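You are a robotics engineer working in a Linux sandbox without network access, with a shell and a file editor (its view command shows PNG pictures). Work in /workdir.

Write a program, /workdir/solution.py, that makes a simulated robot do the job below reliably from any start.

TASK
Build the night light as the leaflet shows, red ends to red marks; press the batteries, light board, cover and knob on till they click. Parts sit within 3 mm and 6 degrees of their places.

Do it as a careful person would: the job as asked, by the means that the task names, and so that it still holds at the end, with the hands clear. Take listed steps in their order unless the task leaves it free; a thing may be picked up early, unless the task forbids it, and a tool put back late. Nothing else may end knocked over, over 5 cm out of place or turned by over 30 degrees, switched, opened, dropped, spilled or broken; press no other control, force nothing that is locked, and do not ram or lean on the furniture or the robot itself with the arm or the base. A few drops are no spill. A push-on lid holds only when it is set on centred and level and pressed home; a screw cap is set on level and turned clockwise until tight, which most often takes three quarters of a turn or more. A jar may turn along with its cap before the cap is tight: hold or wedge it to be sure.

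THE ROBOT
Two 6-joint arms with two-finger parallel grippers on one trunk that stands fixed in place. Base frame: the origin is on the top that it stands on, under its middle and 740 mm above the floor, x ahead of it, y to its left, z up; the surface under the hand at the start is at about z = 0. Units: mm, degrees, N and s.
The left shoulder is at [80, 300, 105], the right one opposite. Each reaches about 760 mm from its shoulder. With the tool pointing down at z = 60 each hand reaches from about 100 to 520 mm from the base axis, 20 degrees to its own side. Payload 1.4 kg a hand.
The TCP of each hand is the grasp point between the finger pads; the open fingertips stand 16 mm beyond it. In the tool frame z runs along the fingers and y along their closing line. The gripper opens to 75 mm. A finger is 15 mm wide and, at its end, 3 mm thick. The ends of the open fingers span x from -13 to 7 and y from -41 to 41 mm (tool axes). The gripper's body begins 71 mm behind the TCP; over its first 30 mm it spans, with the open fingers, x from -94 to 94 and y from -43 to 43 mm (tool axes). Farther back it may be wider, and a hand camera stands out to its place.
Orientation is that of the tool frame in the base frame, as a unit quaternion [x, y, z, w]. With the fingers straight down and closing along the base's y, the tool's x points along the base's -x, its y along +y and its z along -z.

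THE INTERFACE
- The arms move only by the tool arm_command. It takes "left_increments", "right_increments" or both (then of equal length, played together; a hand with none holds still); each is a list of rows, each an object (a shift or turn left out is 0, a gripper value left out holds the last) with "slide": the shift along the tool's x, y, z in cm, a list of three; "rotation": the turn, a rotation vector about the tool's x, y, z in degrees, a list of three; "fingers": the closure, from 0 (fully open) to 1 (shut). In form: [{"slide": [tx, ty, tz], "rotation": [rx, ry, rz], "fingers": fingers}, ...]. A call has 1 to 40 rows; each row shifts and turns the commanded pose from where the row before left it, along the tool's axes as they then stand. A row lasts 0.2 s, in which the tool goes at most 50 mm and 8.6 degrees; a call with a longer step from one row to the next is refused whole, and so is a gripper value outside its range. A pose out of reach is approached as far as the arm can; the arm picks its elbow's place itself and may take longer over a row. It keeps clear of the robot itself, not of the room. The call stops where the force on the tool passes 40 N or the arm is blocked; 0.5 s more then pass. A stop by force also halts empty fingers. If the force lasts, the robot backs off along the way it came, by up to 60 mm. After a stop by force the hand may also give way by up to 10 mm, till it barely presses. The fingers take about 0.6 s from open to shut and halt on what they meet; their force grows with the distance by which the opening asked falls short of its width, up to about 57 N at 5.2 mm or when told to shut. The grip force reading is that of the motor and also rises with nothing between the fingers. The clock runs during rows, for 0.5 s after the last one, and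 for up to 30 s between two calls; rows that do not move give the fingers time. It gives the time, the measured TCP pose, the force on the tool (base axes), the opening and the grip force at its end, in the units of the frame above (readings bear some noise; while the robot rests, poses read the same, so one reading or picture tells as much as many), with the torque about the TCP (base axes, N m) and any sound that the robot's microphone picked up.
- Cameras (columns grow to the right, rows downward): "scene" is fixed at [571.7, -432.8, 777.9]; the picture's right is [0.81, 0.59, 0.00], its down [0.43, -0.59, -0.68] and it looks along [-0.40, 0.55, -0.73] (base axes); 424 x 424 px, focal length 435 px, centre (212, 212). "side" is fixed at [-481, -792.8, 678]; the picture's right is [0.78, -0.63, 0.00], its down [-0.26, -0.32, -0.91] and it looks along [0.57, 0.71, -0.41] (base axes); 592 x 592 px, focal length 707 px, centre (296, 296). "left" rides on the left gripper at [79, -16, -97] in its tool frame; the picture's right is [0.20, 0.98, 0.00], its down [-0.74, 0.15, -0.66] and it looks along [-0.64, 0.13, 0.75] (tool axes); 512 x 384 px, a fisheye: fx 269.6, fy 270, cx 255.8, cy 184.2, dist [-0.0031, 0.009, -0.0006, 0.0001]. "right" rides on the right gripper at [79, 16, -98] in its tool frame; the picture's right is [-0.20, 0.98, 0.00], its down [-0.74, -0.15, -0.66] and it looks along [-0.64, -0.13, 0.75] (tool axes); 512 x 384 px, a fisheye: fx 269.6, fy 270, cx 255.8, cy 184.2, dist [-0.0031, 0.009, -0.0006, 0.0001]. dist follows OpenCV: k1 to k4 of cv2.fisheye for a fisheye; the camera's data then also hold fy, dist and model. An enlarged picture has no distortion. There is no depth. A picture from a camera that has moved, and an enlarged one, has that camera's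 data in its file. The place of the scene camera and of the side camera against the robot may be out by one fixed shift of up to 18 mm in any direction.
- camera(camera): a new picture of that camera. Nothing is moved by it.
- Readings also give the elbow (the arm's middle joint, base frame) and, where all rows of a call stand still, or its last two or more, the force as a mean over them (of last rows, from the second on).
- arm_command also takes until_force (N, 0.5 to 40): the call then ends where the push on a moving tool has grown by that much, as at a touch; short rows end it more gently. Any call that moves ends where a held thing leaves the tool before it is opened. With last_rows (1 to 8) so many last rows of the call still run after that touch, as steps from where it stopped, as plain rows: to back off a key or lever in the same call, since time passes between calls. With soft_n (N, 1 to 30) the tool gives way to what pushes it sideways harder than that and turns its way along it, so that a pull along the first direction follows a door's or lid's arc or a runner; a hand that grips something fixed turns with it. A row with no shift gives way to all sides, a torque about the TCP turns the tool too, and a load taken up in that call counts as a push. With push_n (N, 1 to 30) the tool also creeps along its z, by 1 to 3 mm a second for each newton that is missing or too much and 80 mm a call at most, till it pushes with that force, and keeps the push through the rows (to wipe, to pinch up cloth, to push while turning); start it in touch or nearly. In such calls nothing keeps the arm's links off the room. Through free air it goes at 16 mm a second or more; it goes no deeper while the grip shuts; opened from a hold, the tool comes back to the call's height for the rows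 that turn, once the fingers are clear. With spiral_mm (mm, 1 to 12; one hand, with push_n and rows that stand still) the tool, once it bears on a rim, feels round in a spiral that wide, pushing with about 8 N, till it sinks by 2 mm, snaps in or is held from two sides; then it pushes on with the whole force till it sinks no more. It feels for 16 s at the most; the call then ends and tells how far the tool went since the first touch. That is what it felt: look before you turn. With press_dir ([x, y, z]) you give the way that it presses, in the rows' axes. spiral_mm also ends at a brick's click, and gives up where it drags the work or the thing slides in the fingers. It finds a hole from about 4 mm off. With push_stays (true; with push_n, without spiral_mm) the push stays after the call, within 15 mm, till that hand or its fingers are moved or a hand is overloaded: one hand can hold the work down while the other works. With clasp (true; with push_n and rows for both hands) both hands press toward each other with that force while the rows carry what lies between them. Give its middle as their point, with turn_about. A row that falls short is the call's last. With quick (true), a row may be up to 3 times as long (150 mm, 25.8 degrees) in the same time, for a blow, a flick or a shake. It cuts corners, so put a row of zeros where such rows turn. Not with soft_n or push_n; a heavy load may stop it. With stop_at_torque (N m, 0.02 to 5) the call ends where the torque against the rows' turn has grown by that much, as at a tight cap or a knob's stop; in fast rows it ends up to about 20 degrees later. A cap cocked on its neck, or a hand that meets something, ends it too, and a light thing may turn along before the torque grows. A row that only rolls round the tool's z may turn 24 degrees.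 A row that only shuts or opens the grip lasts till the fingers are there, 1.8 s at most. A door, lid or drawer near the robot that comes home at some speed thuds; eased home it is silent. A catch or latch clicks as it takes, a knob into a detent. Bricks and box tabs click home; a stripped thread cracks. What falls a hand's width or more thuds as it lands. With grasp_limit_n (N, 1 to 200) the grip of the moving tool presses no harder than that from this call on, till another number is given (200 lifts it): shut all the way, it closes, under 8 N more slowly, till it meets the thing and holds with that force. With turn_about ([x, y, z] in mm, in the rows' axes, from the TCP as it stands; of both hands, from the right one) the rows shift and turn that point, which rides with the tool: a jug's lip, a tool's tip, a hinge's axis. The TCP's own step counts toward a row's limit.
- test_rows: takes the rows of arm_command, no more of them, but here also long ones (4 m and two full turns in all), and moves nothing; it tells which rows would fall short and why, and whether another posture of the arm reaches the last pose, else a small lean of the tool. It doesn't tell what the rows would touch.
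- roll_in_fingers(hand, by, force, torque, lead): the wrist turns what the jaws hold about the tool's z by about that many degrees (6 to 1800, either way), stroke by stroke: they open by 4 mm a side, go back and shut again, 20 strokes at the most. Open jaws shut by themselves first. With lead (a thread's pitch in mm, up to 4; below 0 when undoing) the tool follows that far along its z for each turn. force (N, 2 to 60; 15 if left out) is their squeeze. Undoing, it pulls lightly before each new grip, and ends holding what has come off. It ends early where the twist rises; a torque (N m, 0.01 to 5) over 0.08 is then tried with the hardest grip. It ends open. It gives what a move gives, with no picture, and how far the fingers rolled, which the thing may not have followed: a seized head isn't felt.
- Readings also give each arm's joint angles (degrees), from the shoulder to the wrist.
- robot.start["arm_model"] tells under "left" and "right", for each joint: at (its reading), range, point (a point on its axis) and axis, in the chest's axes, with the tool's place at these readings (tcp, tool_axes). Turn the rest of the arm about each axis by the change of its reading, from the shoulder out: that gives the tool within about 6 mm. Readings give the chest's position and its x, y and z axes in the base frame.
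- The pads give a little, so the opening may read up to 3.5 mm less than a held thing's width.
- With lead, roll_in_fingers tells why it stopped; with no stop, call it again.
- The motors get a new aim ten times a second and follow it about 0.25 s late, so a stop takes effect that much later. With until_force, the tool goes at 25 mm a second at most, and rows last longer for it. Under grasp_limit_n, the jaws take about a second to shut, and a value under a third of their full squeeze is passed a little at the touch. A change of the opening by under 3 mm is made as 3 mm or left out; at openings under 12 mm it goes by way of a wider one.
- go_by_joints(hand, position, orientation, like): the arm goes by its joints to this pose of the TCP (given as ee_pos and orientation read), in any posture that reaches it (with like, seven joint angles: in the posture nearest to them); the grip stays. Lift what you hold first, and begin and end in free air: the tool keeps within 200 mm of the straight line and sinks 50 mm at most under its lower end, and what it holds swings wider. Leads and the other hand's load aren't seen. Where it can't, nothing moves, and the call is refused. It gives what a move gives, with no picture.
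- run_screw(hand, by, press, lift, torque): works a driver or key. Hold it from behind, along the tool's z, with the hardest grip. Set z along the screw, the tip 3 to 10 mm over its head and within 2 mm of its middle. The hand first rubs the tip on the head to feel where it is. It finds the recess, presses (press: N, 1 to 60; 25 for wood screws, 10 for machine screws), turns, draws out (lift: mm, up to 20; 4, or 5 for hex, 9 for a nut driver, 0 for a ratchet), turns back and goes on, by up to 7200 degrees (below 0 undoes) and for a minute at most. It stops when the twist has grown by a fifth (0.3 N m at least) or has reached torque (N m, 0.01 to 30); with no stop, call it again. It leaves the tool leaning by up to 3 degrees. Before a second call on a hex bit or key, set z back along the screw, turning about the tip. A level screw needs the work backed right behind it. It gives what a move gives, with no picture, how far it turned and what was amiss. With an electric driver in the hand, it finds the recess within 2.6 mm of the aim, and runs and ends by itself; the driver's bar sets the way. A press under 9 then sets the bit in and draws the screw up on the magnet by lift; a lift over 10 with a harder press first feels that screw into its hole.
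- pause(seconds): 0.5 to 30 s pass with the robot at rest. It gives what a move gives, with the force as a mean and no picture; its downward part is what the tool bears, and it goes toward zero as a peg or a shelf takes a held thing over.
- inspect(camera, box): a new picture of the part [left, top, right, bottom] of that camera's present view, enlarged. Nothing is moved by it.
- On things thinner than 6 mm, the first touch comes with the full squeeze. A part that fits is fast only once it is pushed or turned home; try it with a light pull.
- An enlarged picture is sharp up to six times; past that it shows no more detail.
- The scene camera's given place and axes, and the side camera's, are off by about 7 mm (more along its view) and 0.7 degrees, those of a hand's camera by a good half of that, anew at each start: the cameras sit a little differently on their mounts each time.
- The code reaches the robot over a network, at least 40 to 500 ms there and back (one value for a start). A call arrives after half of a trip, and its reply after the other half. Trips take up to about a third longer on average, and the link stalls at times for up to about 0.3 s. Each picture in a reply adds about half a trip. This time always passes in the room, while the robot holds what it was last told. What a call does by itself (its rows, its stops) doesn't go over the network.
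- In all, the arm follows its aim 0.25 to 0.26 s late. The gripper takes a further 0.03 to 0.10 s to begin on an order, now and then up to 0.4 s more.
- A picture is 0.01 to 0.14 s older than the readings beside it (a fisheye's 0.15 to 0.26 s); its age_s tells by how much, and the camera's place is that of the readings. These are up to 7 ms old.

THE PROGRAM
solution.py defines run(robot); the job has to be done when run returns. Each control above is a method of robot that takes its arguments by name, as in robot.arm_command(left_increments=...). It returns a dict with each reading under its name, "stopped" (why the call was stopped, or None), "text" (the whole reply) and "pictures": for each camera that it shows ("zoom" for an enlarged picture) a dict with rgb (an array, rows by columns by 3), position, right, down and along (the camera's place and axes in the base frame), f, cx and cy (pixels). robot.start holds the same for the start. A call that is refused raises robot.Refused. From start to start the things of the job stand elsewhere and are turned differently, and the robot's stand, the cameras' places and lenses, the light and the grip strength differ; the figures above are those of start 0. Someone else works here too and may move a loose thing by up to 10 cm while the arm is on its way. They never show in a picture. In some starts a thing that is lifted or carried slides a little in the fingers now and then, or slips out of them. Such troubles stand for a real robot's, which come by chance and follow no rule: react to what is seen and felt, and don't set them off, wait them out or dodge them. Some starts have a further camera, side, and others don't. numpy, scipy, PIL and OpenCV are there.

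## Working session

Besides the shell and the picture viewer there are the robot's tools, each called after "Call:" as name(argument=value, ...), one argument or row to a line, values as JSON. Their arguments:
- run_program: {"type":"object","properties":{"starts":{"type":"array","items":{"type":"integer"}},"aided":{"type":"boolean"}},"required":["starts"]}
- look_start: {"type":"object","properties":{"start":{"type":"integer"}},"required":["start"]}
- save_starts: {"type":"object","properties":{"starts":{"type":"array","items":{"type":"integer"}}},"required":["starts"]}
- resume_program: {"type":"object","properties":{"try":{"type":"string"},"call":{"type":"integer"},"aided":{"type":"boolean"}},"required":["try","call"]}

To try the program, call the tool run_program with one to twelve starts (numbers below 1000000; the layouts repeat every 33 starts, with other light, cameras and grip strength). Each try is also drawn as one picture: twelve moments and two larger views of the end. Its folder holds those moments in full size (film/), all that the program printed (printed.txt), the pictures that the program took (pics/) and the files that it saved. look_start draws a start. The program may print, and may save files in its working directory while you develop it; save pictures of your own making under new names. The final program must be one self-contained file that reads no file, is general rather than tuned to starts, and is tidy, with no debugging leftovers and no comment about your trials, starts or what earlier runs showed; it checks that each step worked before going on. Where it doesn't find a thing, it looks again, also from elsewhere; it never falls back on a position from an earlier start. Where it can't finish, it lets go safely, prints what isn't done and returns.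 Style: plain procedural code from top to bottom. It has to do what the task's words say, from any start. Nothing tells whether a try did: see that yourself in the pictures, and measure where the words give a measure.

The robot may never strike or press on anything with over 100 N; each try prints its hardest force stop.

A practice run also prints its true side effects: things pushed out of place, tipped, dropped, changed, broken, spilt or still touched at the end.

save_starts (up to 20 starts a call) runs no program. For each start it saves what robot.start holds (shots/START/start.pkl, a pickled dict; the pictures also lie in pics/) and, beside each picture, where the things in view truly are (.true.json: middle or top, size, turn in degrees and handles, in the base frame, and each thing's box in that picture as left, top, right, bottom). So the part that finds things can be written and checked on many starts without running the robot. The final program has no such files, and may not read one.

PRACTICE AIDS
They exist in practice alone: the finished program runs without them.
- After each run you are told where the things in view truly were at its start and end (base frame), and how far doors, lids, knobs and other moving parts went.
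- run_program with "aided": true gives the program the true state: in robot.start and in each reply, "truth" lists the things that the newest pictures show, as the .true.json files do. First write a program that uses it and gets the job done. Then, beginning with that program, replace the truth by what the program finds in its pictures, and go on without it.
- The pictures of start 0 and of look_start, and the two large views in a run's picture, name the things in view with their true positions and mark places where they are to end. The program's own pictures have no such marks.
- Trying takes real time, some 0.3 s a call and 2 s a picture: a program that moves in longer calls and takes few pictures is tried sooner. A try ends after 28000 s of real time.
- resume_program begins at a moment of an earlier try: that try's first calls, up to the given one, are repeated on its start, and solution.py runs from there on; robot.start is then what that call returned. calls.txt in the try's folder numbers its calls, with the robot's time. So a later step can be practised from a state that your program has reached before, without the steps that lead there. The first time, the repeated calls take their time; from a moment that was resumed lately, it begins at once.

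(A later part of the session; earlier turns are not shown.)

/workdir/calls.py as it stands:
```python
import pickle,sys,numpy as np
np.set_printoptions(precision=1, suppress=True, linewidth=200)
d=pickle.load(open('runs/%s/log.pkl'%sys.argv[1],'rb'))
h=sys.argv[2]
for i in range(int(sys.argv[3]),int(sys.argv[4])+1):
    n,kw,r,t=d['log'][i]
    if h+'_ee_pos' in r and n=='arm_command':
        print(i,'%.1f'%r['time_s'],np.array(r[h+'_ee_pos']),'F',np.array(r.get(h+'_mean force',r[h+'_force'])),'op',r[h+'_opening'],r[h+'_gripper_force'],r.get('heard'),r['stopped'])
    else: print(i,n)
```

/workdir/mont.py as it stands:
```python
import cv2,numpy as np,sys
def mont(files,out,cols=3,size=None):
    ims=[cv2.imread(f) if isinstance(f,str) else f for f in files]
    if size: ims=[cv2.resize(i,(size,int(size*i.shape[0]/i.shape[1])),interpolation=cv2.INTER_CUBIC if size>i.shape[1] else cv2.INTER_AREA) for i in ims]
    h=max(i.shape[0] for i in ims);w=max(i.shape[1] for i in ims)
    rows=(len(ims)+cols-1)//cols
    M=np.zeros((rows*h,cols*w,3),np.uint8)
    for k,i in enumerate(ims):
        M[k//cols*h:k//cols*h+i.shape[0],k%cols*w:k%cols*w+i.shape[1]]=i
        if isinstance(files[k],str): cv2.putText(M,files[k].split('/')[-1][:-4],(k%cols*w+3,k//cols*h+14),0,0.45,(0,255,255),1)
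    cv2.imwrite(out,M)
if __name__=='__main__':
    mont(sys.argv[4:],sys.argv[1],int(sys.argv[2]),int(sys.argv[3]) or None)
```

View /workdir/v/m.png

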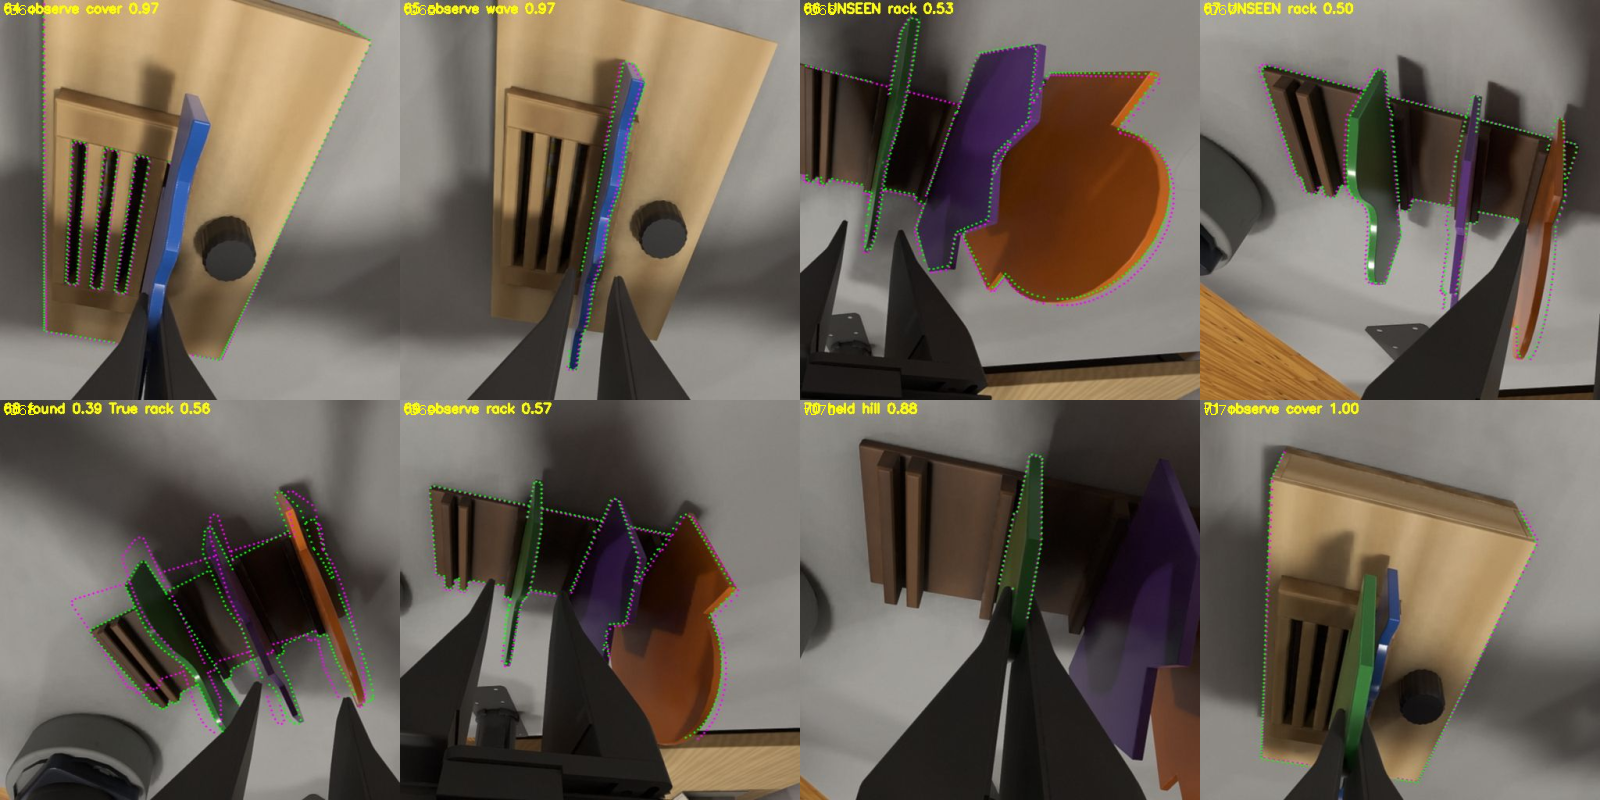

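```bash
cd /workdir && sed -n 110,128p runs/052_start133/said.txt | cut -c1-180; rm -f v/*.png; python3 mont.py v/m.png 3 560 runs/052_start133/t018.jpg runs/052_start133/t060.jpg runs/052_start133/t061.jpg runs/052_start133/t066.jpg runs/052_start133/t067.jpg runs/052_start133/t076.jpg; python3 calls.py 052_start133 left 201 212 | cut -c1-160
```

```text
[196 370s]   pressed 11 True [ 0.2 -0.7 14.1]
[201 377s]   #59 observe knob share 0.95 n 129 odd 5 moved [-0.3 -0.1  0.1 -0.   0.8  3.6]
[201 377s] ===== wave left score 140 True out [0. 0. 1.] pitch 0
[203 383s]   #60 observe rack share 0.96 n 207 odd 2 moved [-2.7 -0.1 -0.  -0.2  0.2  0.2]
[207 389s]     unsettled [-0.1 -0.7 -1.6 -0.3 -0.1  0.1]
[208 390s] closed wave 3.2 [ 0.4 -0.4  0.6  0.   0.5  0. ]
[210 392s]   #61 held wave share 0.99 n 68 odd -1 moved [ 0.2 -0.  -0.  -0.  -0.1  0.1]
[213 402s]   #62 observe cover share 1.00 n 321 odd 1 moved [ 0.9 -0.1 -0.1 -0.3 -0.2 -0.1]
[214 402s]   #63 held wave share 1.00 n 69 odd -1 moved [ 0.1  0.1 -0.1  0.2 -0.2  0.1]
[216 405s]   #64 observe cover share 0.97 n 316 odd 2 moved [ 0.4  0.4  0.2 -0.2 -0.  -0.3]
[221 411s]     unsettled [ 0.  -0.5 -0.3  0.   0.1  0.1]
[221 411s] try wave cover (0, 0) 0
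[222 413s] down wave [-6.1 -0.5 11.1] [ 1.1 -0.7  0.6]
[223 415s] down wave [ 0.2 -0.3 10.2] [ 0.1  1.2 -0.7]
[224 416s] down wave [ 0.  -0.6 10.2] [0.5 1.  0.6]
[225 418s] down wave [ 0.1 -0.5  6.9] [ 0.5 -0.2  1.1]
[226 420s] down wave [-1.  -0.6 -0.6] [ 0.6 -0.8  3.2]
[230 424s]   #65 observe wave share 0.97 n 103 odd 0 moved [ 0.3 -0.5 -0.2  0.5 -0.1 -0.2]
[230 424s] ===== hill left score 136 True out [0. 0. 1.] pitch 0
201 inspect
202 383.1 [115.4  20.8  80.4] F [ 0.2 -0.4  0.6] op 29.6 0.1 None None
203 inspect
204 385.3 [117.2  22.7  58.7] F [-0.1  0.2  0.4] op 29.6 0.0 None None
205 386.5 [116.4  21.7  58.5] F [ 0.3 -2.   0.5] op 29.6 0.1 None None
206 387.7 [117.2  22.1  58.7] F [-0.   0.  -0.4] op 29.6 0.0 None None
207 388.9 [117.1  21.4  60.9] F [-0.1  0.  -0.8] op 29.6 0.1 None None
208 390.3 [116.8  21.8  60.9] F [ 0.  -1.7  0.2] op 3.2 53.6 None None
209 392.1 [117.9  21.   80.4] F [-0.1 -0.3 -1. ] op 3.2 54.3 None None
210 inspect
211 401.4 [248.  214.3 120.5] F [ 2.3 -1.4  2.6] op 3.2 54.3 None None
212 402.4 [248.7 214.6 111.6] F [-0.2  1.3  0.3] op 3.2 54.6 None None
```

View /workdir/v/m.png

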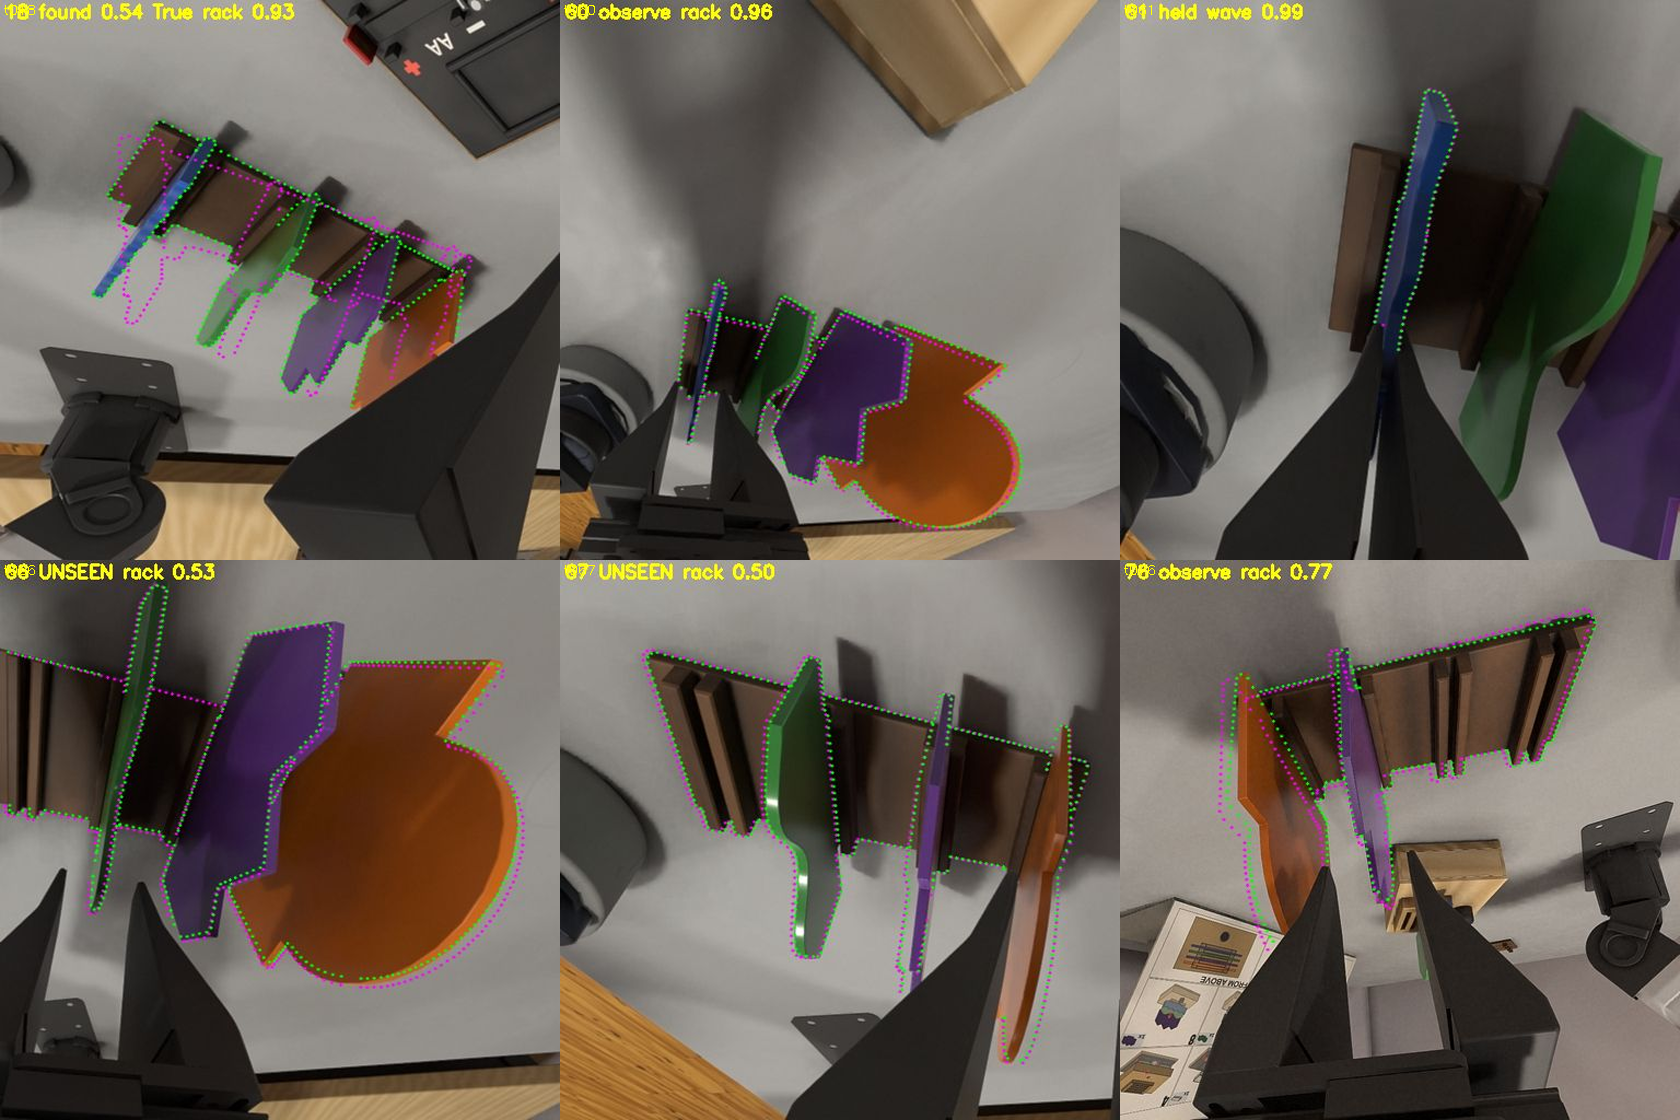

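```bash
cd /workdir && cat lib/57_looking.py; for r in 043 049 050 052; do grep -h -E "(observe|UNSEEN) rack" runs/${r}_start*/said.txt | sed -E 's/.*share ([0-9.]+).*/\1/' ; done | sort -n | awk '{a[int($1*10)]++} END {for(k=0;k<=10;k++) print k/10, a[k]+0}'
```

```text
# ---------------------------------------------------------------- looking with a hand's camera

def zoom(job, hand, points, rim=10.0):
    """An enlarged picture that holds these points of the camera's frame, as far as they are in view."""
    lens = job["arms"][hand]["lens"]
    uv = project(lens, points)
    low, high = np.clip(uv.min(0) - rim, 0, lens["size"]), np.clip(uv.max(0) + rim, 0, lens["size"])
    side = np.clip(max(high - low), 56, 300)
    corner = np.clip((low + high - side) / 2, 0, lens["size"] - side)
    reply = job["robot"].inspect(camera=hand, box=[int(v) for v in (*corner, *(corner + side))])
    pic = prepare(reply["pictures"]["zoom"], job["arms"][hand]["tone"])
    pic["hand"] = model_of(hand_solids(job["arms"][hand]["opening"])), inv(job["arms"][hand]["mount"])
    return pic


def in_sight(job, hand, pic, but):
    """The shapes that the hand's camera may show, in its frame, save the named ones."""
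    arm, back = job["arms"][hand], inv(camera_pose(job, hand))
    things = {name: back @ T for name, T in thing_poses(job).items()}
    if arm["holds"]:
        things[arm["holds"]] = inv(arm["mount"]) @ arm["grip"]
    scene = [pic["hand"]]
    for name, T in things.items():
        uv = project(pic, apply(T, BULK[name]["points"]))
        if name not in but and T[2, 3] > 0 and (uv.max(0) > 0).all() and (uv.min(0) < pic["size"]).all():
            scene.append((MODELS[name], T))
    return scene


def pixel_doubt(pic, model, T, doubt):
    """By how many pixels the outline may be off."""
    corners = box(*zip(model["points"].min(0), model["points"].max(0)))
    moves = apply(T @ nudge(np.linalg.cholesky(doubt).T), corners)
    return float(np.median(length(length(project(pic, moves) - project(pic, apply(T, corners))).T)))


def fit_near(pic, model, T, doubt, others):
    """Fit a shape that is expected at T."""
    off = pixel_doubt(pic, model, T, doubt)
    wide = doubt * 4 + spread(0.5, 0.3)
    fits = [fit_pose(pic, model, T, wide, others, reaches=(14, 10, 8, 5, 4, 3) if off > 3 else (8, 6, 4, 3))]
    if off > 6 or fits[0]["share"] < 0.7:
        start = match_colours(pic, model, T, others, min(3 * off + 10, 150))[1]
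        fits.append(fit_pose(pic, model, start, wide, others, T, (18, 14, 10, 8, 5, 4, 3, 3)))
    return max(fits, key=lambda fit: fit["share"] * fit["count"] ** 0.3)


def sighted(fit):
    return fit["share"] > 0.55 and fit["count"] >= 20


def shape_of(job, name):
    """What a thing is told by, and the names of all that this takes in. Panels throw shadows that look like the cover's slots."""
    if name == "rack":
        return whole(job, name), [part for part in MODELS if anchor_of(job, part)[0] == name]
    shaded = name == "cover" and any(anchor_of(job, panel)[0] == name for panel in PANELS)
    return PLAIN_COVER if shaded else MODELS[name], [name]


def observe(job, hand, name):
    """Look at a thing where it is expected and take in what is seen. Gives the fit if it was there, or close by."""
    renew_left_over(job, hand)
    T, slopes = predict(job, hand, name, job["state"])
    doubt = slopes @ job["doubt"] @ slopes.T + play_of(job, name)
    model, parts = shape_of(job, name)
    pic = zoom(job, hand, apply(T, model["points"]), 8 + 2 * pixel_doubt(job["arms"][hand]["lens"], model, T, doubt))
    others = in_sight(job, hand, pic, parts)
    fit = fit_near(pic, model, T, doubt, others)
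    seen = sighted(fit) and believe(job, hand, name, fit, 30)
    if sighted(fit) and not seen and name in job["anchors"]:
        SAY(job, '  MOVED?', name, fit["oddness"])
        loosen(job, name, 15, 10)
        seen = believe(job, hand, name, fit)
    TRACE(job, "observe" if seen else "UNSEEN", model, pic, T, fit, others, name)
    return {**fit, "miss": gap(T, fit["pose"])} if seen else None


def between_pads(grip, meant):
    """The pose nearest to grip that a thing taken at the pose meant can have: it can only slide and turn on the pads."""
    return PAD @ nudge(gap(PAD, grip @ inv(meant) @ PAD) * (1, 0, 1, 0, 1, 0)) @ inv(PAD) @ meant


def fit_held(pic, name, grip, mount, others, down):
    """The pose of a thing in the fingers: about as before, unless it is clearly seen to have slid on the pads, most likely down.

    A panel shows edge-on, so its plane is taken from the pads."""
    slopes = gap(grip, PAD @ nudge(0.01 * np.eye(6)) @ inv(PAD) @ grip).T / 0.01
    give, first = (0.15, 0.5) if name in PANELS else (0.8, 3.0)

    def fitted(start, mm, reach, lead):
        doubt = slopes @ spread((mm, give, mm), (1.3 * give, 0.65 * mm, 1.3 * give)) @ slopes.T
        fit = fit_pose(pic, MODELS[name], inv(mount) @ start, doubt, others, reaches=np.geomspace(reach, 3, 6))
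        off_plane = abs(gap(PAD, mount @ fit["pose"] @ inv(grip) @ PAD)[Y]) / give
        return {**fit, "merit": lead + fit["share"] * (fit["count"] >= 15) - 0.045 * off_plane}

    fits = [fitted(grip, first, reach, 0.13) for reach in (4, 8, 13)]
    if max(fit["merit"] for fit in fits) < 0.95:
        fits += [fitted(PAD @ shift(*down * mm) @ turn(Y, a) @ inv(PAD) @ grip, 3.0, 13, 0) for mm in (-4, 3, 9) for a in (-5, 0, 5)]
    return max(fits, key=lambda fit: fit["merit"])


def observe_held(job, hand):
    """See how a thing sits in the fingers."""
    arm = job["arms"][hand]
    name, grip = arm["holds"], between_pads(arm["grip"], arm["meant"])
    pic = zoom(job, hand, apply(inv(arm["mount"]) @ grip, MODELS[name]["points"]), 16)
    others = in_sight(job, hand, pic, [name])
    fit = fit_held(pic, name, grip, arm["mount"], others, -tool_pose(job, hand)[Z, :3] * (1, 0, 1))
    TRACE(job, "held", MODELS[name], pic, inv(arm["mount"]) @ grip, fit, others, name)
    if fit["merit"] > 0.58:
        seen = arm["mount"] @ fit["pose"]
        arm["grip"] = between_pads(seen, arm["meant"]) if name in PANELS else seen


def find_mount(job, hand):
    """Find where the camera truly sits on the hand from the outline of the fingers at three openings."""
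    arm = job["arms"][hand]
    T, doubt = inv(arm["mount"]), spread(4.5, 0.4)
    for opening in (45, 15, 75):
        set_fingers(job, hand, opening)
        pic = zoom(job, hand, apply(T, box((-20, 6), (-opening / 2 - 12, opening / 2 + 12), (-35, 16))), 18)
        model, _ = pic["hand"]
        body = [(model_of([(box((-94, 20), (-80, 80), (-92, -50)), "dark")]), T)]
        fit = fit_pose(pic, model, T, doubt, body, reaches=(40, 30, 20, 14, 8, 5, 4, 3))
        TRACE(job, "mount", model, pic, T, fit, body, "hand")
        if fit["share"] > 0.7:
            T, doubt = fit["pose"], fit["doubt"] + spread(0.1, 0.02)
    arm["mount"] = inv(T)
    return doubt[0, 0] < 1


def view_quality(job, hand, q, points, distance):
    """From 0 to 1: how well the hand's camera shows each point from each of the joint angles q."""
    arm = job["arms"][hand]
    camera = true_frames(arm_errors(job, hand), q, hand)[-1] @ arm["mount"]
    local = apply(inv(camera), points)
    uv, far = project(arm["lens"], local), length(local)
    framed = ramp(uv[..., 1], 8, 30) * ramp(uv[..., 1], 165, 140) * ramp(np.abs(uv[..., 0] - 256), 235, 190)
    if arm["holds"]:
        grid = np.stack(np.meshgrid(*(np.arange(0, n, 8) for n in arm["lens"]["size"])), -1)
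        met = cast_rays(BULK[arm["holds"]], inv(arm["mount"]) @ arm["grip"], rays(arm["lens"], grid).reshape(-1, 3))[1]
        framed *= sample((met < 0).reshape(grid.shape[:2]).astype(np.float32), uv / 8)
    steep = ramp((camera[:, 2, 3:] - points[:, 2]) / far, 0.35, 0.7)
    return framed * steep / (1 + ((far - distance) / distance) ** 2 * np.where(far > distance, 2.0, 4.0))


def unhidden(job, name, eyes):
    """The share of a thing's upper half that no other thing hides from each of these places."""
    points, own = apply(thing_pose(job, name), MODELS[name]["points"]), shape_of(job, name)[1]
    points = points[points[:, Z] > points[:, Z].mean()]
    others = [(BULK[other], T) for other, T in thing_poses(job).items() if other not in own]
    return np.mean([colours_along([(model, shift(*-point) @ T) for model, T in others], eyes - point)[0] > 1
                    for point in points[::1 + len(points) // 12]], 0)


def choose_view(job, hand, points, weights, distance, favour=None):
    """Go where the hand's camera shows most of the weighted points. Gives how well it shows each, or None.

    favour(eyes) rates the places of the camera as such."""
    arm, random = job["arms"][hand], job["random"]
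    count = 5000
    targets = points[random.choice(len(points), count, p=weights / weights.sum())]
    aims = turn(Z, random.uniform(-180, 180, count)) @ turn(X, random.uniform(0, 55, count)) @ turn(Z, random.uniform(-180, 180, count))
    cameras = shift(*targets.T) @ aims @ DOWN @ shift(z=-distance * random.uniform(0.7, 1.8, count)) @ turn(X, -21)
    q = np.vstack([true_joints(arm_errors(job, hand), cameras @ inv(arm["mount"]), hand),
                   random.uniform((-110, -55, 40, 20, -35, -100), (110, 45, 140, 84, 35, 100), (count, 6))])
    q = q[joint_room(q) > 4]
    score = view_quality(job, hand, q, targets[:150], distance).mean(1) / (1 + length((q - arm["q"]) * JOINT_TRAVEL) / 1500)
    if favour:
        score *= favour((true_frames(arm_errors(job, hand), q, hand)[-1] @ arm["mount"])[:, :3, 3])
    room, balls = surroundings(job, hand), arm_balls(job, hand)
    order, tries = np.argsort(-score)[:min(1500, np.count_nonzero(score))], 0
    for some in np.split(order, range(100, len(order), 100)):
        for k in some[clearance(job, hand, q[some], balls, room) > 25][:2]:
            if travel(job, hand, q[k]):
                return view_quality(job, hand, q[k][None], points, distance)[0]
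            tries += 1
        if tries > 4:
            break
    return None


0 0
0.1 0
0.2 0
0.3 0
0.4 0
0.5 8
0.6 33
0.7 75
0.8 97
0.9 59
1 1
```

```bash
cd /workdir && cat lib/40_belief.py; cat lib/20_models.py
```

```text
# ---------------------------------------------------------------- what is known: one Kalman filter for arms and things

ARM_PART = {hand: np.arange(22) + 22 * n for n, hand in enumerate(SIDE)}
THING_PART = {name: np.arange(6) + 44 + 6 * n for n, name in enumerate(MODELS)}


def arm_errors(job, hand):
    return job["state"][ARM_PART[hand]]


def tool_pose(job, hand):
    return true_frames(arm_errors(job, hand), job["arms"][hand]["q"], hand)[-1]


def camera_pose(job, hand):
    return tool_pose(job, hand) @ job["arms"][hand]["mount"]


def held_pose(job, hand):
    return tool_pose(job, hand) @ job["arms"][hand]["grip"]


def anchor_of(job, name):
    """The thing with a pose of its own that this one is or sits on, and its place there."""
    return job["fitted"].get(name, (name, np.eye(4)))


def thing_pose(job, name):
    anchor, place = anchor_of(job, name)
    return job["anchors"][anchor] @ nudge(job["state"][THING_PART[anchor]]) @ place


def thing_poses(job):
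    """Poses of all the things that are known and in no hand."""
    carried = [name for name, (holder, _) in job["fitted"].items() if holder in job["anchors"]]
    return {name: thing_pose(job, name) for name in (*job["anchors"], *carried)}


def expect(job, name, T, doubt):
    """Forget what was known of a thing, and take it to be about at T."""
    part = THING_PART[name]
    job["fitted"].pop(name, None)
    job["anchors"][name], job["state"][part] = T, 0
    job["doubt"][part], job["doubt"][:, part] = 0, 0
    job["doubt"][np.ix_(part, part)] = doubt


def forget(job, name):
    job["anchors"].pop(name, None)
    job["fitted"].pop(name, None)


def lose(job, name):
    """A thing is not where it was expected; it is to be sought from there."""
    job["last seen"][name] = thing_pose(job, name)[:3, 3]
    forget(job, name)


def whole(job, name):
    """The shape of a thing with all that sits on it."""
    parts = [(name, np.eye(4))] + [(part, place) for part, (holder, place) in job["fitted"].items() if holder == name]
    return model_of([(apply(place, points), colour) for part, place in parts for points, colour in SOLIDS[part]])


def place_of(job, name):
    holder, place = job["goals"][name]
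    return thing_pose(job, holder) @ place


def at_place(job, name):
    return anchor_of(job, name)[0] == anchor_of(job, job["goals"][name][0])[0]


def lies_at_place(job, name):
    """Whether a loose part is seen about where it belongs."""
    miss = gap(place_of(job, name), thing_pose(job, name))
    return length(miss[:3]) < 9 and (name == "knob" or length(miss[4:]) < 15)


def mark_fitted(job, name, holder, place):
    """A part sits on its holder. With the cover on, the lamp is known by the cover."""
    forget(job, name)
    job["fitted"][name] = holder, place
    loosen(job, holder, 0.5, 0.4)
    if name == "cover":
        T, down = thing_pose(job, "cover"), inv(place)
        inner = {part: ("cover", down @ spot) for part, (under, spot) in job["fitted"].items() if under == "base"}
        del job["anchors"]["base"]
        job["fitted"].update(inner, base=("cover", down))
        expect(job, "cover", T, spread((4, 4, 0.5), (0.3, 0.3, 2)))


def loosen(job, name, mm, degrees):
    """Allow for a thing having slid on the table."""
    anchor = anchor_of(job, name)[0]
    part, axes = THING_PART[anchor], np.kron(np.eye(2), thing_pose(job, anchor)[:3, :3])
    job["doubt"][np.ix_(part, part)] += axes.T @ spread((mm, mm, 0), (0, 0, 0 if name == "knob" else degrees)) @ axes


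def holds_out(job, hand):
    """Whether both hands are at work on a part that this one holds."""
    return job["arms"][hand]["holds"] in job["anchors"]


def predict(job, hand, name, state, q=None):
    """A thing's pose in the frame of a hand's camera, and how that depends on the state."""
    (anchor, place), arm = anchor_of(job, name), job["arms"][hand]
    part = np.r_[ARM_PART[hand], THING_PART[anchor]]
    states = state[part] + 0.01 * np.eye(29, 28, -1)
    cameras = true_frames(states[:, :22], np.tile(arm["q"] if q is None else q, (29, 1)), hand)[-1] @ arm["mount"]
    T = inv(cameras) @ job["anchors"][anchor] @ nudge(states[:, 22:]) @ place
    slopes = np.zeros((6, len(state)))
    slopes[:, part] = gap(T[0], T[1:]).T / 0.01
    return T[0], slopes


def play_of(job, name):
    """Covariance of a part's pose against the thing that it sits on."""
    if name not in job["fitted"]:
        return spread(0, 0)
    return spread((1, 0.5, 0.5), (2, 0.5, 0.7)) if name in PANELS else spread(0.6, 1)


def renew_left_over(job, hand):
    """The unexplained part of an arm's error holds only near where it was last seen."""
    arm, part = job["arms"][hand], ARM_PART[hand][LEFT_OVER]
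    keep = 0.8 * np.exp(-length((arm["q"] - arm["looked from"]) * JOINT_TRAVEL) / 200)
    arm["looked from"] = arm["q"]
    job["state"][part] *= keep
    job["doubt"][part] *= keep
    job["doubt"][:, part] *= keep
    job["doubt"][part, part] += (1 - keep ** 2) * ARM_SPREAD[LEFT_OVER] ** 2


def believe(job, hand, name, fit, limit=80):
    """Take in a thing's fitted pose, unless it is too unlike what was expected."""
    state, doubt = job["state"], job["doubt"]
    size, eye = np.ptp(MODELS[name]["points"], axis=0).max(), inv(fit["pose"])[:3, 3]
    depth = np.r_[eye, 0, 0, 0] * (0.3 + length(eye) / 500) / size
    noise = fit["noise"] + np.outer(depth, depth) + spread(0.15 + length(eye) / 2000, 0.05 + (10 + length(eye) / 10) / size)
    noise += play_of(job, name)
    for _ in range(3):
        T, slopes = predict(job, hand, name, state)
        surprise = gap(T, fit["pose"]) + fit["step"] + slopes @ (state - job["state"])
        weight = inv(slopes @ doubt @ slopes.T + noise)
        oddness = surprise @ weight @ surprise
        if oddness > 16:
            weight = inv(slopes @ doubt @ slopes.T + noise * oddness / 16)
        gain = doubt @ slopes.T @ weight
        state = job["state"] + gain @ surprise
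    fit["oddness"] = oddness
    if oddness > limit:
        return False
    doubt = doubt - gain @ slopes @ doubt
    job["state"], job["doubt"] = state, (doubt + doubt.T) / 2
    return True


# ---------------------------------------------------------------- shapes made of convex solids

# name: log(R/G), log(B/G) and log brightness against the grey table, and the spread of the hue in degrees
COLOURS = {
    "table": (0, 0, 0, 0), "dark": (0, 0, -1.2, 0), "white": (0, 0, 0.3, 0), "metal": (0, 0, -0.1, 0),
    "shade": (0, 0, -1.0, 0), "red": (0.9, -0.05, -0.7, 16), "orange": (0.55, -0.55, -0.4, 22),
    "wood": (0.16, -0.40, -0.1, 16), "yellow": (0.17, -0.8, -0.1, 14), "brown": (0.33, -0.30, -0.9, 14),
    "green": (-0.6, -0.6, -0.7, 14), "cell": (-0.5, -0.28, -0.8, 16), "blue": (-0.45, 0.52, -0.5, 20),
    "purple": (0.38, 0.62, -0.7, 22), "paper": (0, 0, 0.2, 0)}
NAMES = list(COLOURS)
TONES = np.array(list(COLOURS.values()), float)
CHROMA = np.exp(TONES[:, :3] @ [[2, -1, -1], [-1, -1, 2], [3, 3, 3]] / 3) @ (np.eye(3) - 1 / 3)


def box(x, y, z):
    return np.array([(i, j, k) for i in x for j in y for k in z], float)


def drum(x, y, z, radius, sides=24):
    """An upright cylinder."""
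    a = np.arange(sides) * 2 * np.pi / sides
    return np.array([(x + radius * np.cos(t), y + radius * np.sin(t), k) for k in z for t in a])


def patch(x, y, z):
    """A printed mark on a level face."""
    return box(x, y, (z, z + 0.05))


def model_of(solids):
    """Planes and edges of a list of (corner points, colour name)."""
    planes, first, ends, normals, owner, count = [], [], [], [], [], 0
    for n, (points, _) in enumerate(solids):
        hull = ConvexHull(points)
        eq = hull.equations
        face = (np.abs(eq[:, None] - eq[None]).max(-1) < 1e-6).argmax(1)
        first.append(sum(map(len, planes)))
        planes.append(eq[np.unique(face)])
        for i, beside in enumerate(hull.neighbors):
            for k, j in enumerate(beside):
                if i < j and face[i] != face[j]:
                    ends.append(count + np.delete(hull.simplices[i], k))
                    normals.append((eq[i, :3], eq[j, :3]))
                    owner.append(n)
        count += len(points)
    return {"points": np.vstack([p for p, _ in solids]), "planes": np.vstack(planes).astype(np.float32),
            "first": np.array(first), "ends": np.array(ends), "normals": np.array(normals), "owner": np.array(owner),
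            "colour": np.array([NAMES.index(c) for _, c in solids])}


# ---------------------------------------------------------------- the kit

PANELS = {"wave": "blue", "hill": "green", "mountain": "purple", "sun": "orange"}
BATTERIES = ("first battery", "second battery")
SLOT_Y, RACK_Y, TAB = (2.5, 13.5, 24.5, 35.5), (-69, -23, 23, 69), 14.0
SHEET = shift(y=-96.5) @ turn(X, 62)


def base_solids():
    solids = [(box((-75, 75), (-50, 50), (0, 10)), "wood"),
              (np.vstack([box((-71.6, 71.6), (-46.6, 46.6), (10, 13)), box((-68.6, 68.6), (-43.6, 43.6), (16,))]), "dark"),
              (patch((-56.2, -48), (2.9, 35.1), 16), "red"), (drum(0, -28, (16, 30), 7.4, 12), "dark"),
              (drum(0, -28, (30, 30.5), 7.4, 12), "metal"), (drum(0, -28, (30.5, 53), 3, 12), "metal")]
    for side in (-1, 1):
        x = 40.1 * side
        solids += [(patch((-37.2, -26.9), (19 + 2.9 * side, 19 + 9.1 * side), 16), "yellow"),
                   (patch((x - 25.2, x - 16), (-11.7, -9.5), 16), "white"),
                   (patch((x + 16.1, x + 23.5), (-10, -7.3), 16), "red"), (patch((x + 18.5, x + 21.1), (-12.3, -4.9), 16), "red"),
                   (box((x + 25.8, x + 28.5), (-33.9, -22.1), (16, 30.7)), "red"),
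                   (box((x - 25.8, x - 28.5), (-33.9, -22.1), (16, 30.7)), "metal"),
                   (box((-44.5, 44.5), (19 + 19 * side, 19 + 22.3 * side), (16, 19)), "dark"),
                   (box((41 * side, 44.5 * side), (0, 38), (16, 19)), "dark")]
        solids += [(box((x + 18 * a, x + 24 * a), (-28 + 7.6 * b, -28 + 10 * b), (16, 26)), "dark")
                   for a in (-1, 1) for b in (-1, 1)]
    return solids


def cover_solids():
    slots = [(patch((-30.5, 30.5), (y - 2.45, y + 2.45), 43.2), "shade") for y in SLOT_Y]
    return [(box((-75, 75), (-50, 50), (0, 31.8)), "wood"), (box((-42, 42), (-5.7, 43.7), (31.8, 43.2)), "wood"),
            (drum(0, -28, (31.8, 31.85), 4.55, 12), "shade")] + slots


def board_solids():
    diodes = [(patch((x - 1.8, x + 1.8), (y - 1.85, y + 1.85), 14.3), "yellow")
              for x in -21 + 10.41 * np.arange(6) for y in (-7.77, 7.77)]
    return [(box((-40, 40), (-18, 18), (0, 14.25)), "white"), (patch((-37.8, -28.6), (-16.2, 16.2), 14.3), "red")] + diodes


def battery_solids():
    return [(drum(0, 0, ends, 7.1)[:, [2, 0, 1]], colour) for ends, colour in (((-25, 10.35), "cell"), ((10.35, 24.25), "red"))]


def knob_solids():
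    return [(np.vstack([drum(0, 0, (0, 15), 10.9), drum(0, 0, (17,), 9.4)]), "dark")]


def panel_top(name, x):
    """Height of a panel's upper edge over the foot of its tab."""
    x = np.abs(x)
    if name == "wave":
        return 45 + 4 * np.cos(2 * np.pi * x / 30)
    if name == "hill":
        return 64 - 9 * np.cos(2 * np.pi * x / 70)
    if name == "mountain":
        return np.interp(x, (0, 22, 38, 60), (100, 78, 90, 70))
    return np.where(x <= 42, 86 + np.sqrt(np.maximum(42 ** 2 - x ** 2, 0)), 80)


def slab(outline):
    return np.array([(x, y, z) for x, z in outline for y in (-2, 2)], float)


def panel_solids(name):
    if name == "sun":
        arc = np.linspace(0, np.pi, 19)
        pieces = [box((-60, 60), (-2, 2), (TAB, 80)), slab([(42, 70), *zip(42 * np.cos(arc), 86 + 42 * np.sin(arc)), (-42, 70)])]
    else:
        x = {"wave": np.linspace(-60, 60, 25), "hill": np.linspace(-60, 60, 19), "mountain": (-60, -38, -22, 0, 22, 38, 60)}[name]
        pieces = [slab([(a, TAB), (b, TAB), (a, panel_top(name, a)), (b, panel_top(name, b))]) for a, b in zip(x, x[1:])]
    return [(piece, PANELS[name]) for piece in [box((-30, 30), (-2, 2), (0, TAB))] + pieces]


def rack_solids():
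    walls = [(box((-35, 35), (y + 2.5 * side, y + 8.5 * side), (6, 19)), "brown") for y in RACK_Y for side in (-1, 1)]
    return [(box((-35, 35), (-87, 87), (0, 6)), "brown")] + walls


def rest_solids():
    return [(box((-32, 32), (-40, 40), (0, 3)), "brown")]


def leaflet_solids():
    return [(apply(SHEET, box((-210, 210), (0, 297), (-3, 0))), "paper")]


def hand_solids(opening):
    """The fingers and the gripper's body in the tool's frame."""
    sections = ((15.5, -4.7, 6.1, 0.1, 2.95), (2, -16.6, 6.15, 0, 5.25), (-13, -30.35, 6.55, 0.9, 7.9),
                (-46, -60.3, 6.2, 2.9, 22.05), (-58, -76.3, 6.2, 3.9, 26.5))
    solids = [(box((-94, 8), (-70, 70), (-92, -58)), "dark")]
    for side in (-1, 1):
        rings = [box((x0, x1), (side * (opening / 2 + y0), side * (opening / 2 + y1)), (z,)) for z, x0, x1, y0, y1 in sections]
        solids += [(np.vstack(pair), "dark") for pair in zip(rings, rings[1:])]
    return solids


SOLIDS = {"leaflet": leaflet_solids(), "base": base_solids(), "cover": cover_solids(), "rack": rack_solids(), "rest": rest_solids(),
          "board": board_solids(), **{name: battery_solids() for name in BATTERIES}, "knob": knob_solids(),
          **{name: panel_solids(name) for name in PANELS}}
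MODELS = {name: model_of(solids) for name, solids in SOLIDS.items()}
PLAIN_COVER = model_of(SOLIDS["cover"][:-len(SLOT_Y)])

# Plainer shapes, to keep clear of.
BULK = {name: model_of([(points, "dark") for points in solids]) for name, solids in {
    "base": [box((-75, 75), (-50, 50), (0, 16)), box((-45, 45), (-3, 41), (0, 19)), box((-7, 7), (-35, -21), (0, 31)),
             box((-3, 3), (-31, -25), (0, 53))]
            + [box((x + 18 * a, x + 29 * a), (-38, -18), (0, 31)) for x in (-40, 40) for a in (-1, 1)],
    "cover": [box((-75, 75), (-50, 50), (0, 32)), box((-42, 42), (-5.7, 43.7), (0, 44))],
    "rack": [box((-35, 35), (-87, 87), (0, 6))] + [box((-35, 35), (y - 8.5, y + 8.5), (0, 19)) for y in RACK_Y],
    "board": [box((-40, 40), (-18, 18), (0, 14.3))],
    **{name: [drum(0, 0, (-25, 25), 7.3, 12)[:, [2, 0, 1]]] for name in BATTERIES}, "knob": [drum(0, 0, (0, 17), 11.2, 12)],
    "rest": [box((-32, 32), (-40, 40), (0, 3))] + [box((8 * a, 24 * a), (-32, 32), (0, 13)) for a in (-1, 1)],
    "leaflet": [np.vstack([box((-218, 218), (-105, 105), (0,)), box((-218, 218), (32, 55), (272,))])],
    "wave": [box((-60, 60), (-2, 2), (0, 49))], "hill": [box((-60, 60), (-2, 2), (0, 73))],
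    "mountain": [slab([(-60, 0), (60, 0), (60, 70), (38, 90), (0, 100), (-38, 90), (-60, 70)])],
    "sun": [box((-60, 60), (-2, 2), (0, 80)), drum(0, 86, (-2, 2), 43, 12)[:, [0, 2, 1]]]}.items()}

# In the order of the leaflet: what each part goes onto, and its place there.
PLACES = {"first battery": ("base", shift(-40.1, -28, 27.5)), "second battery": ("base", shift(40.1, -28, 27.5)),
          "board": ("base", shift(0, 19, 16)), "cover": ("base", shift(0, 0, 10)), "knob": ("cover", shift(0, -28, 33)),
          **{name: ("cover", shift(0, y, 30)) for name, y in zip(PANELS, SLOT_Y)}}
RACKED = {name: ("rack", shift(0, y, 6)) for name, y in zip(PANELS, RACK_Y)}
```

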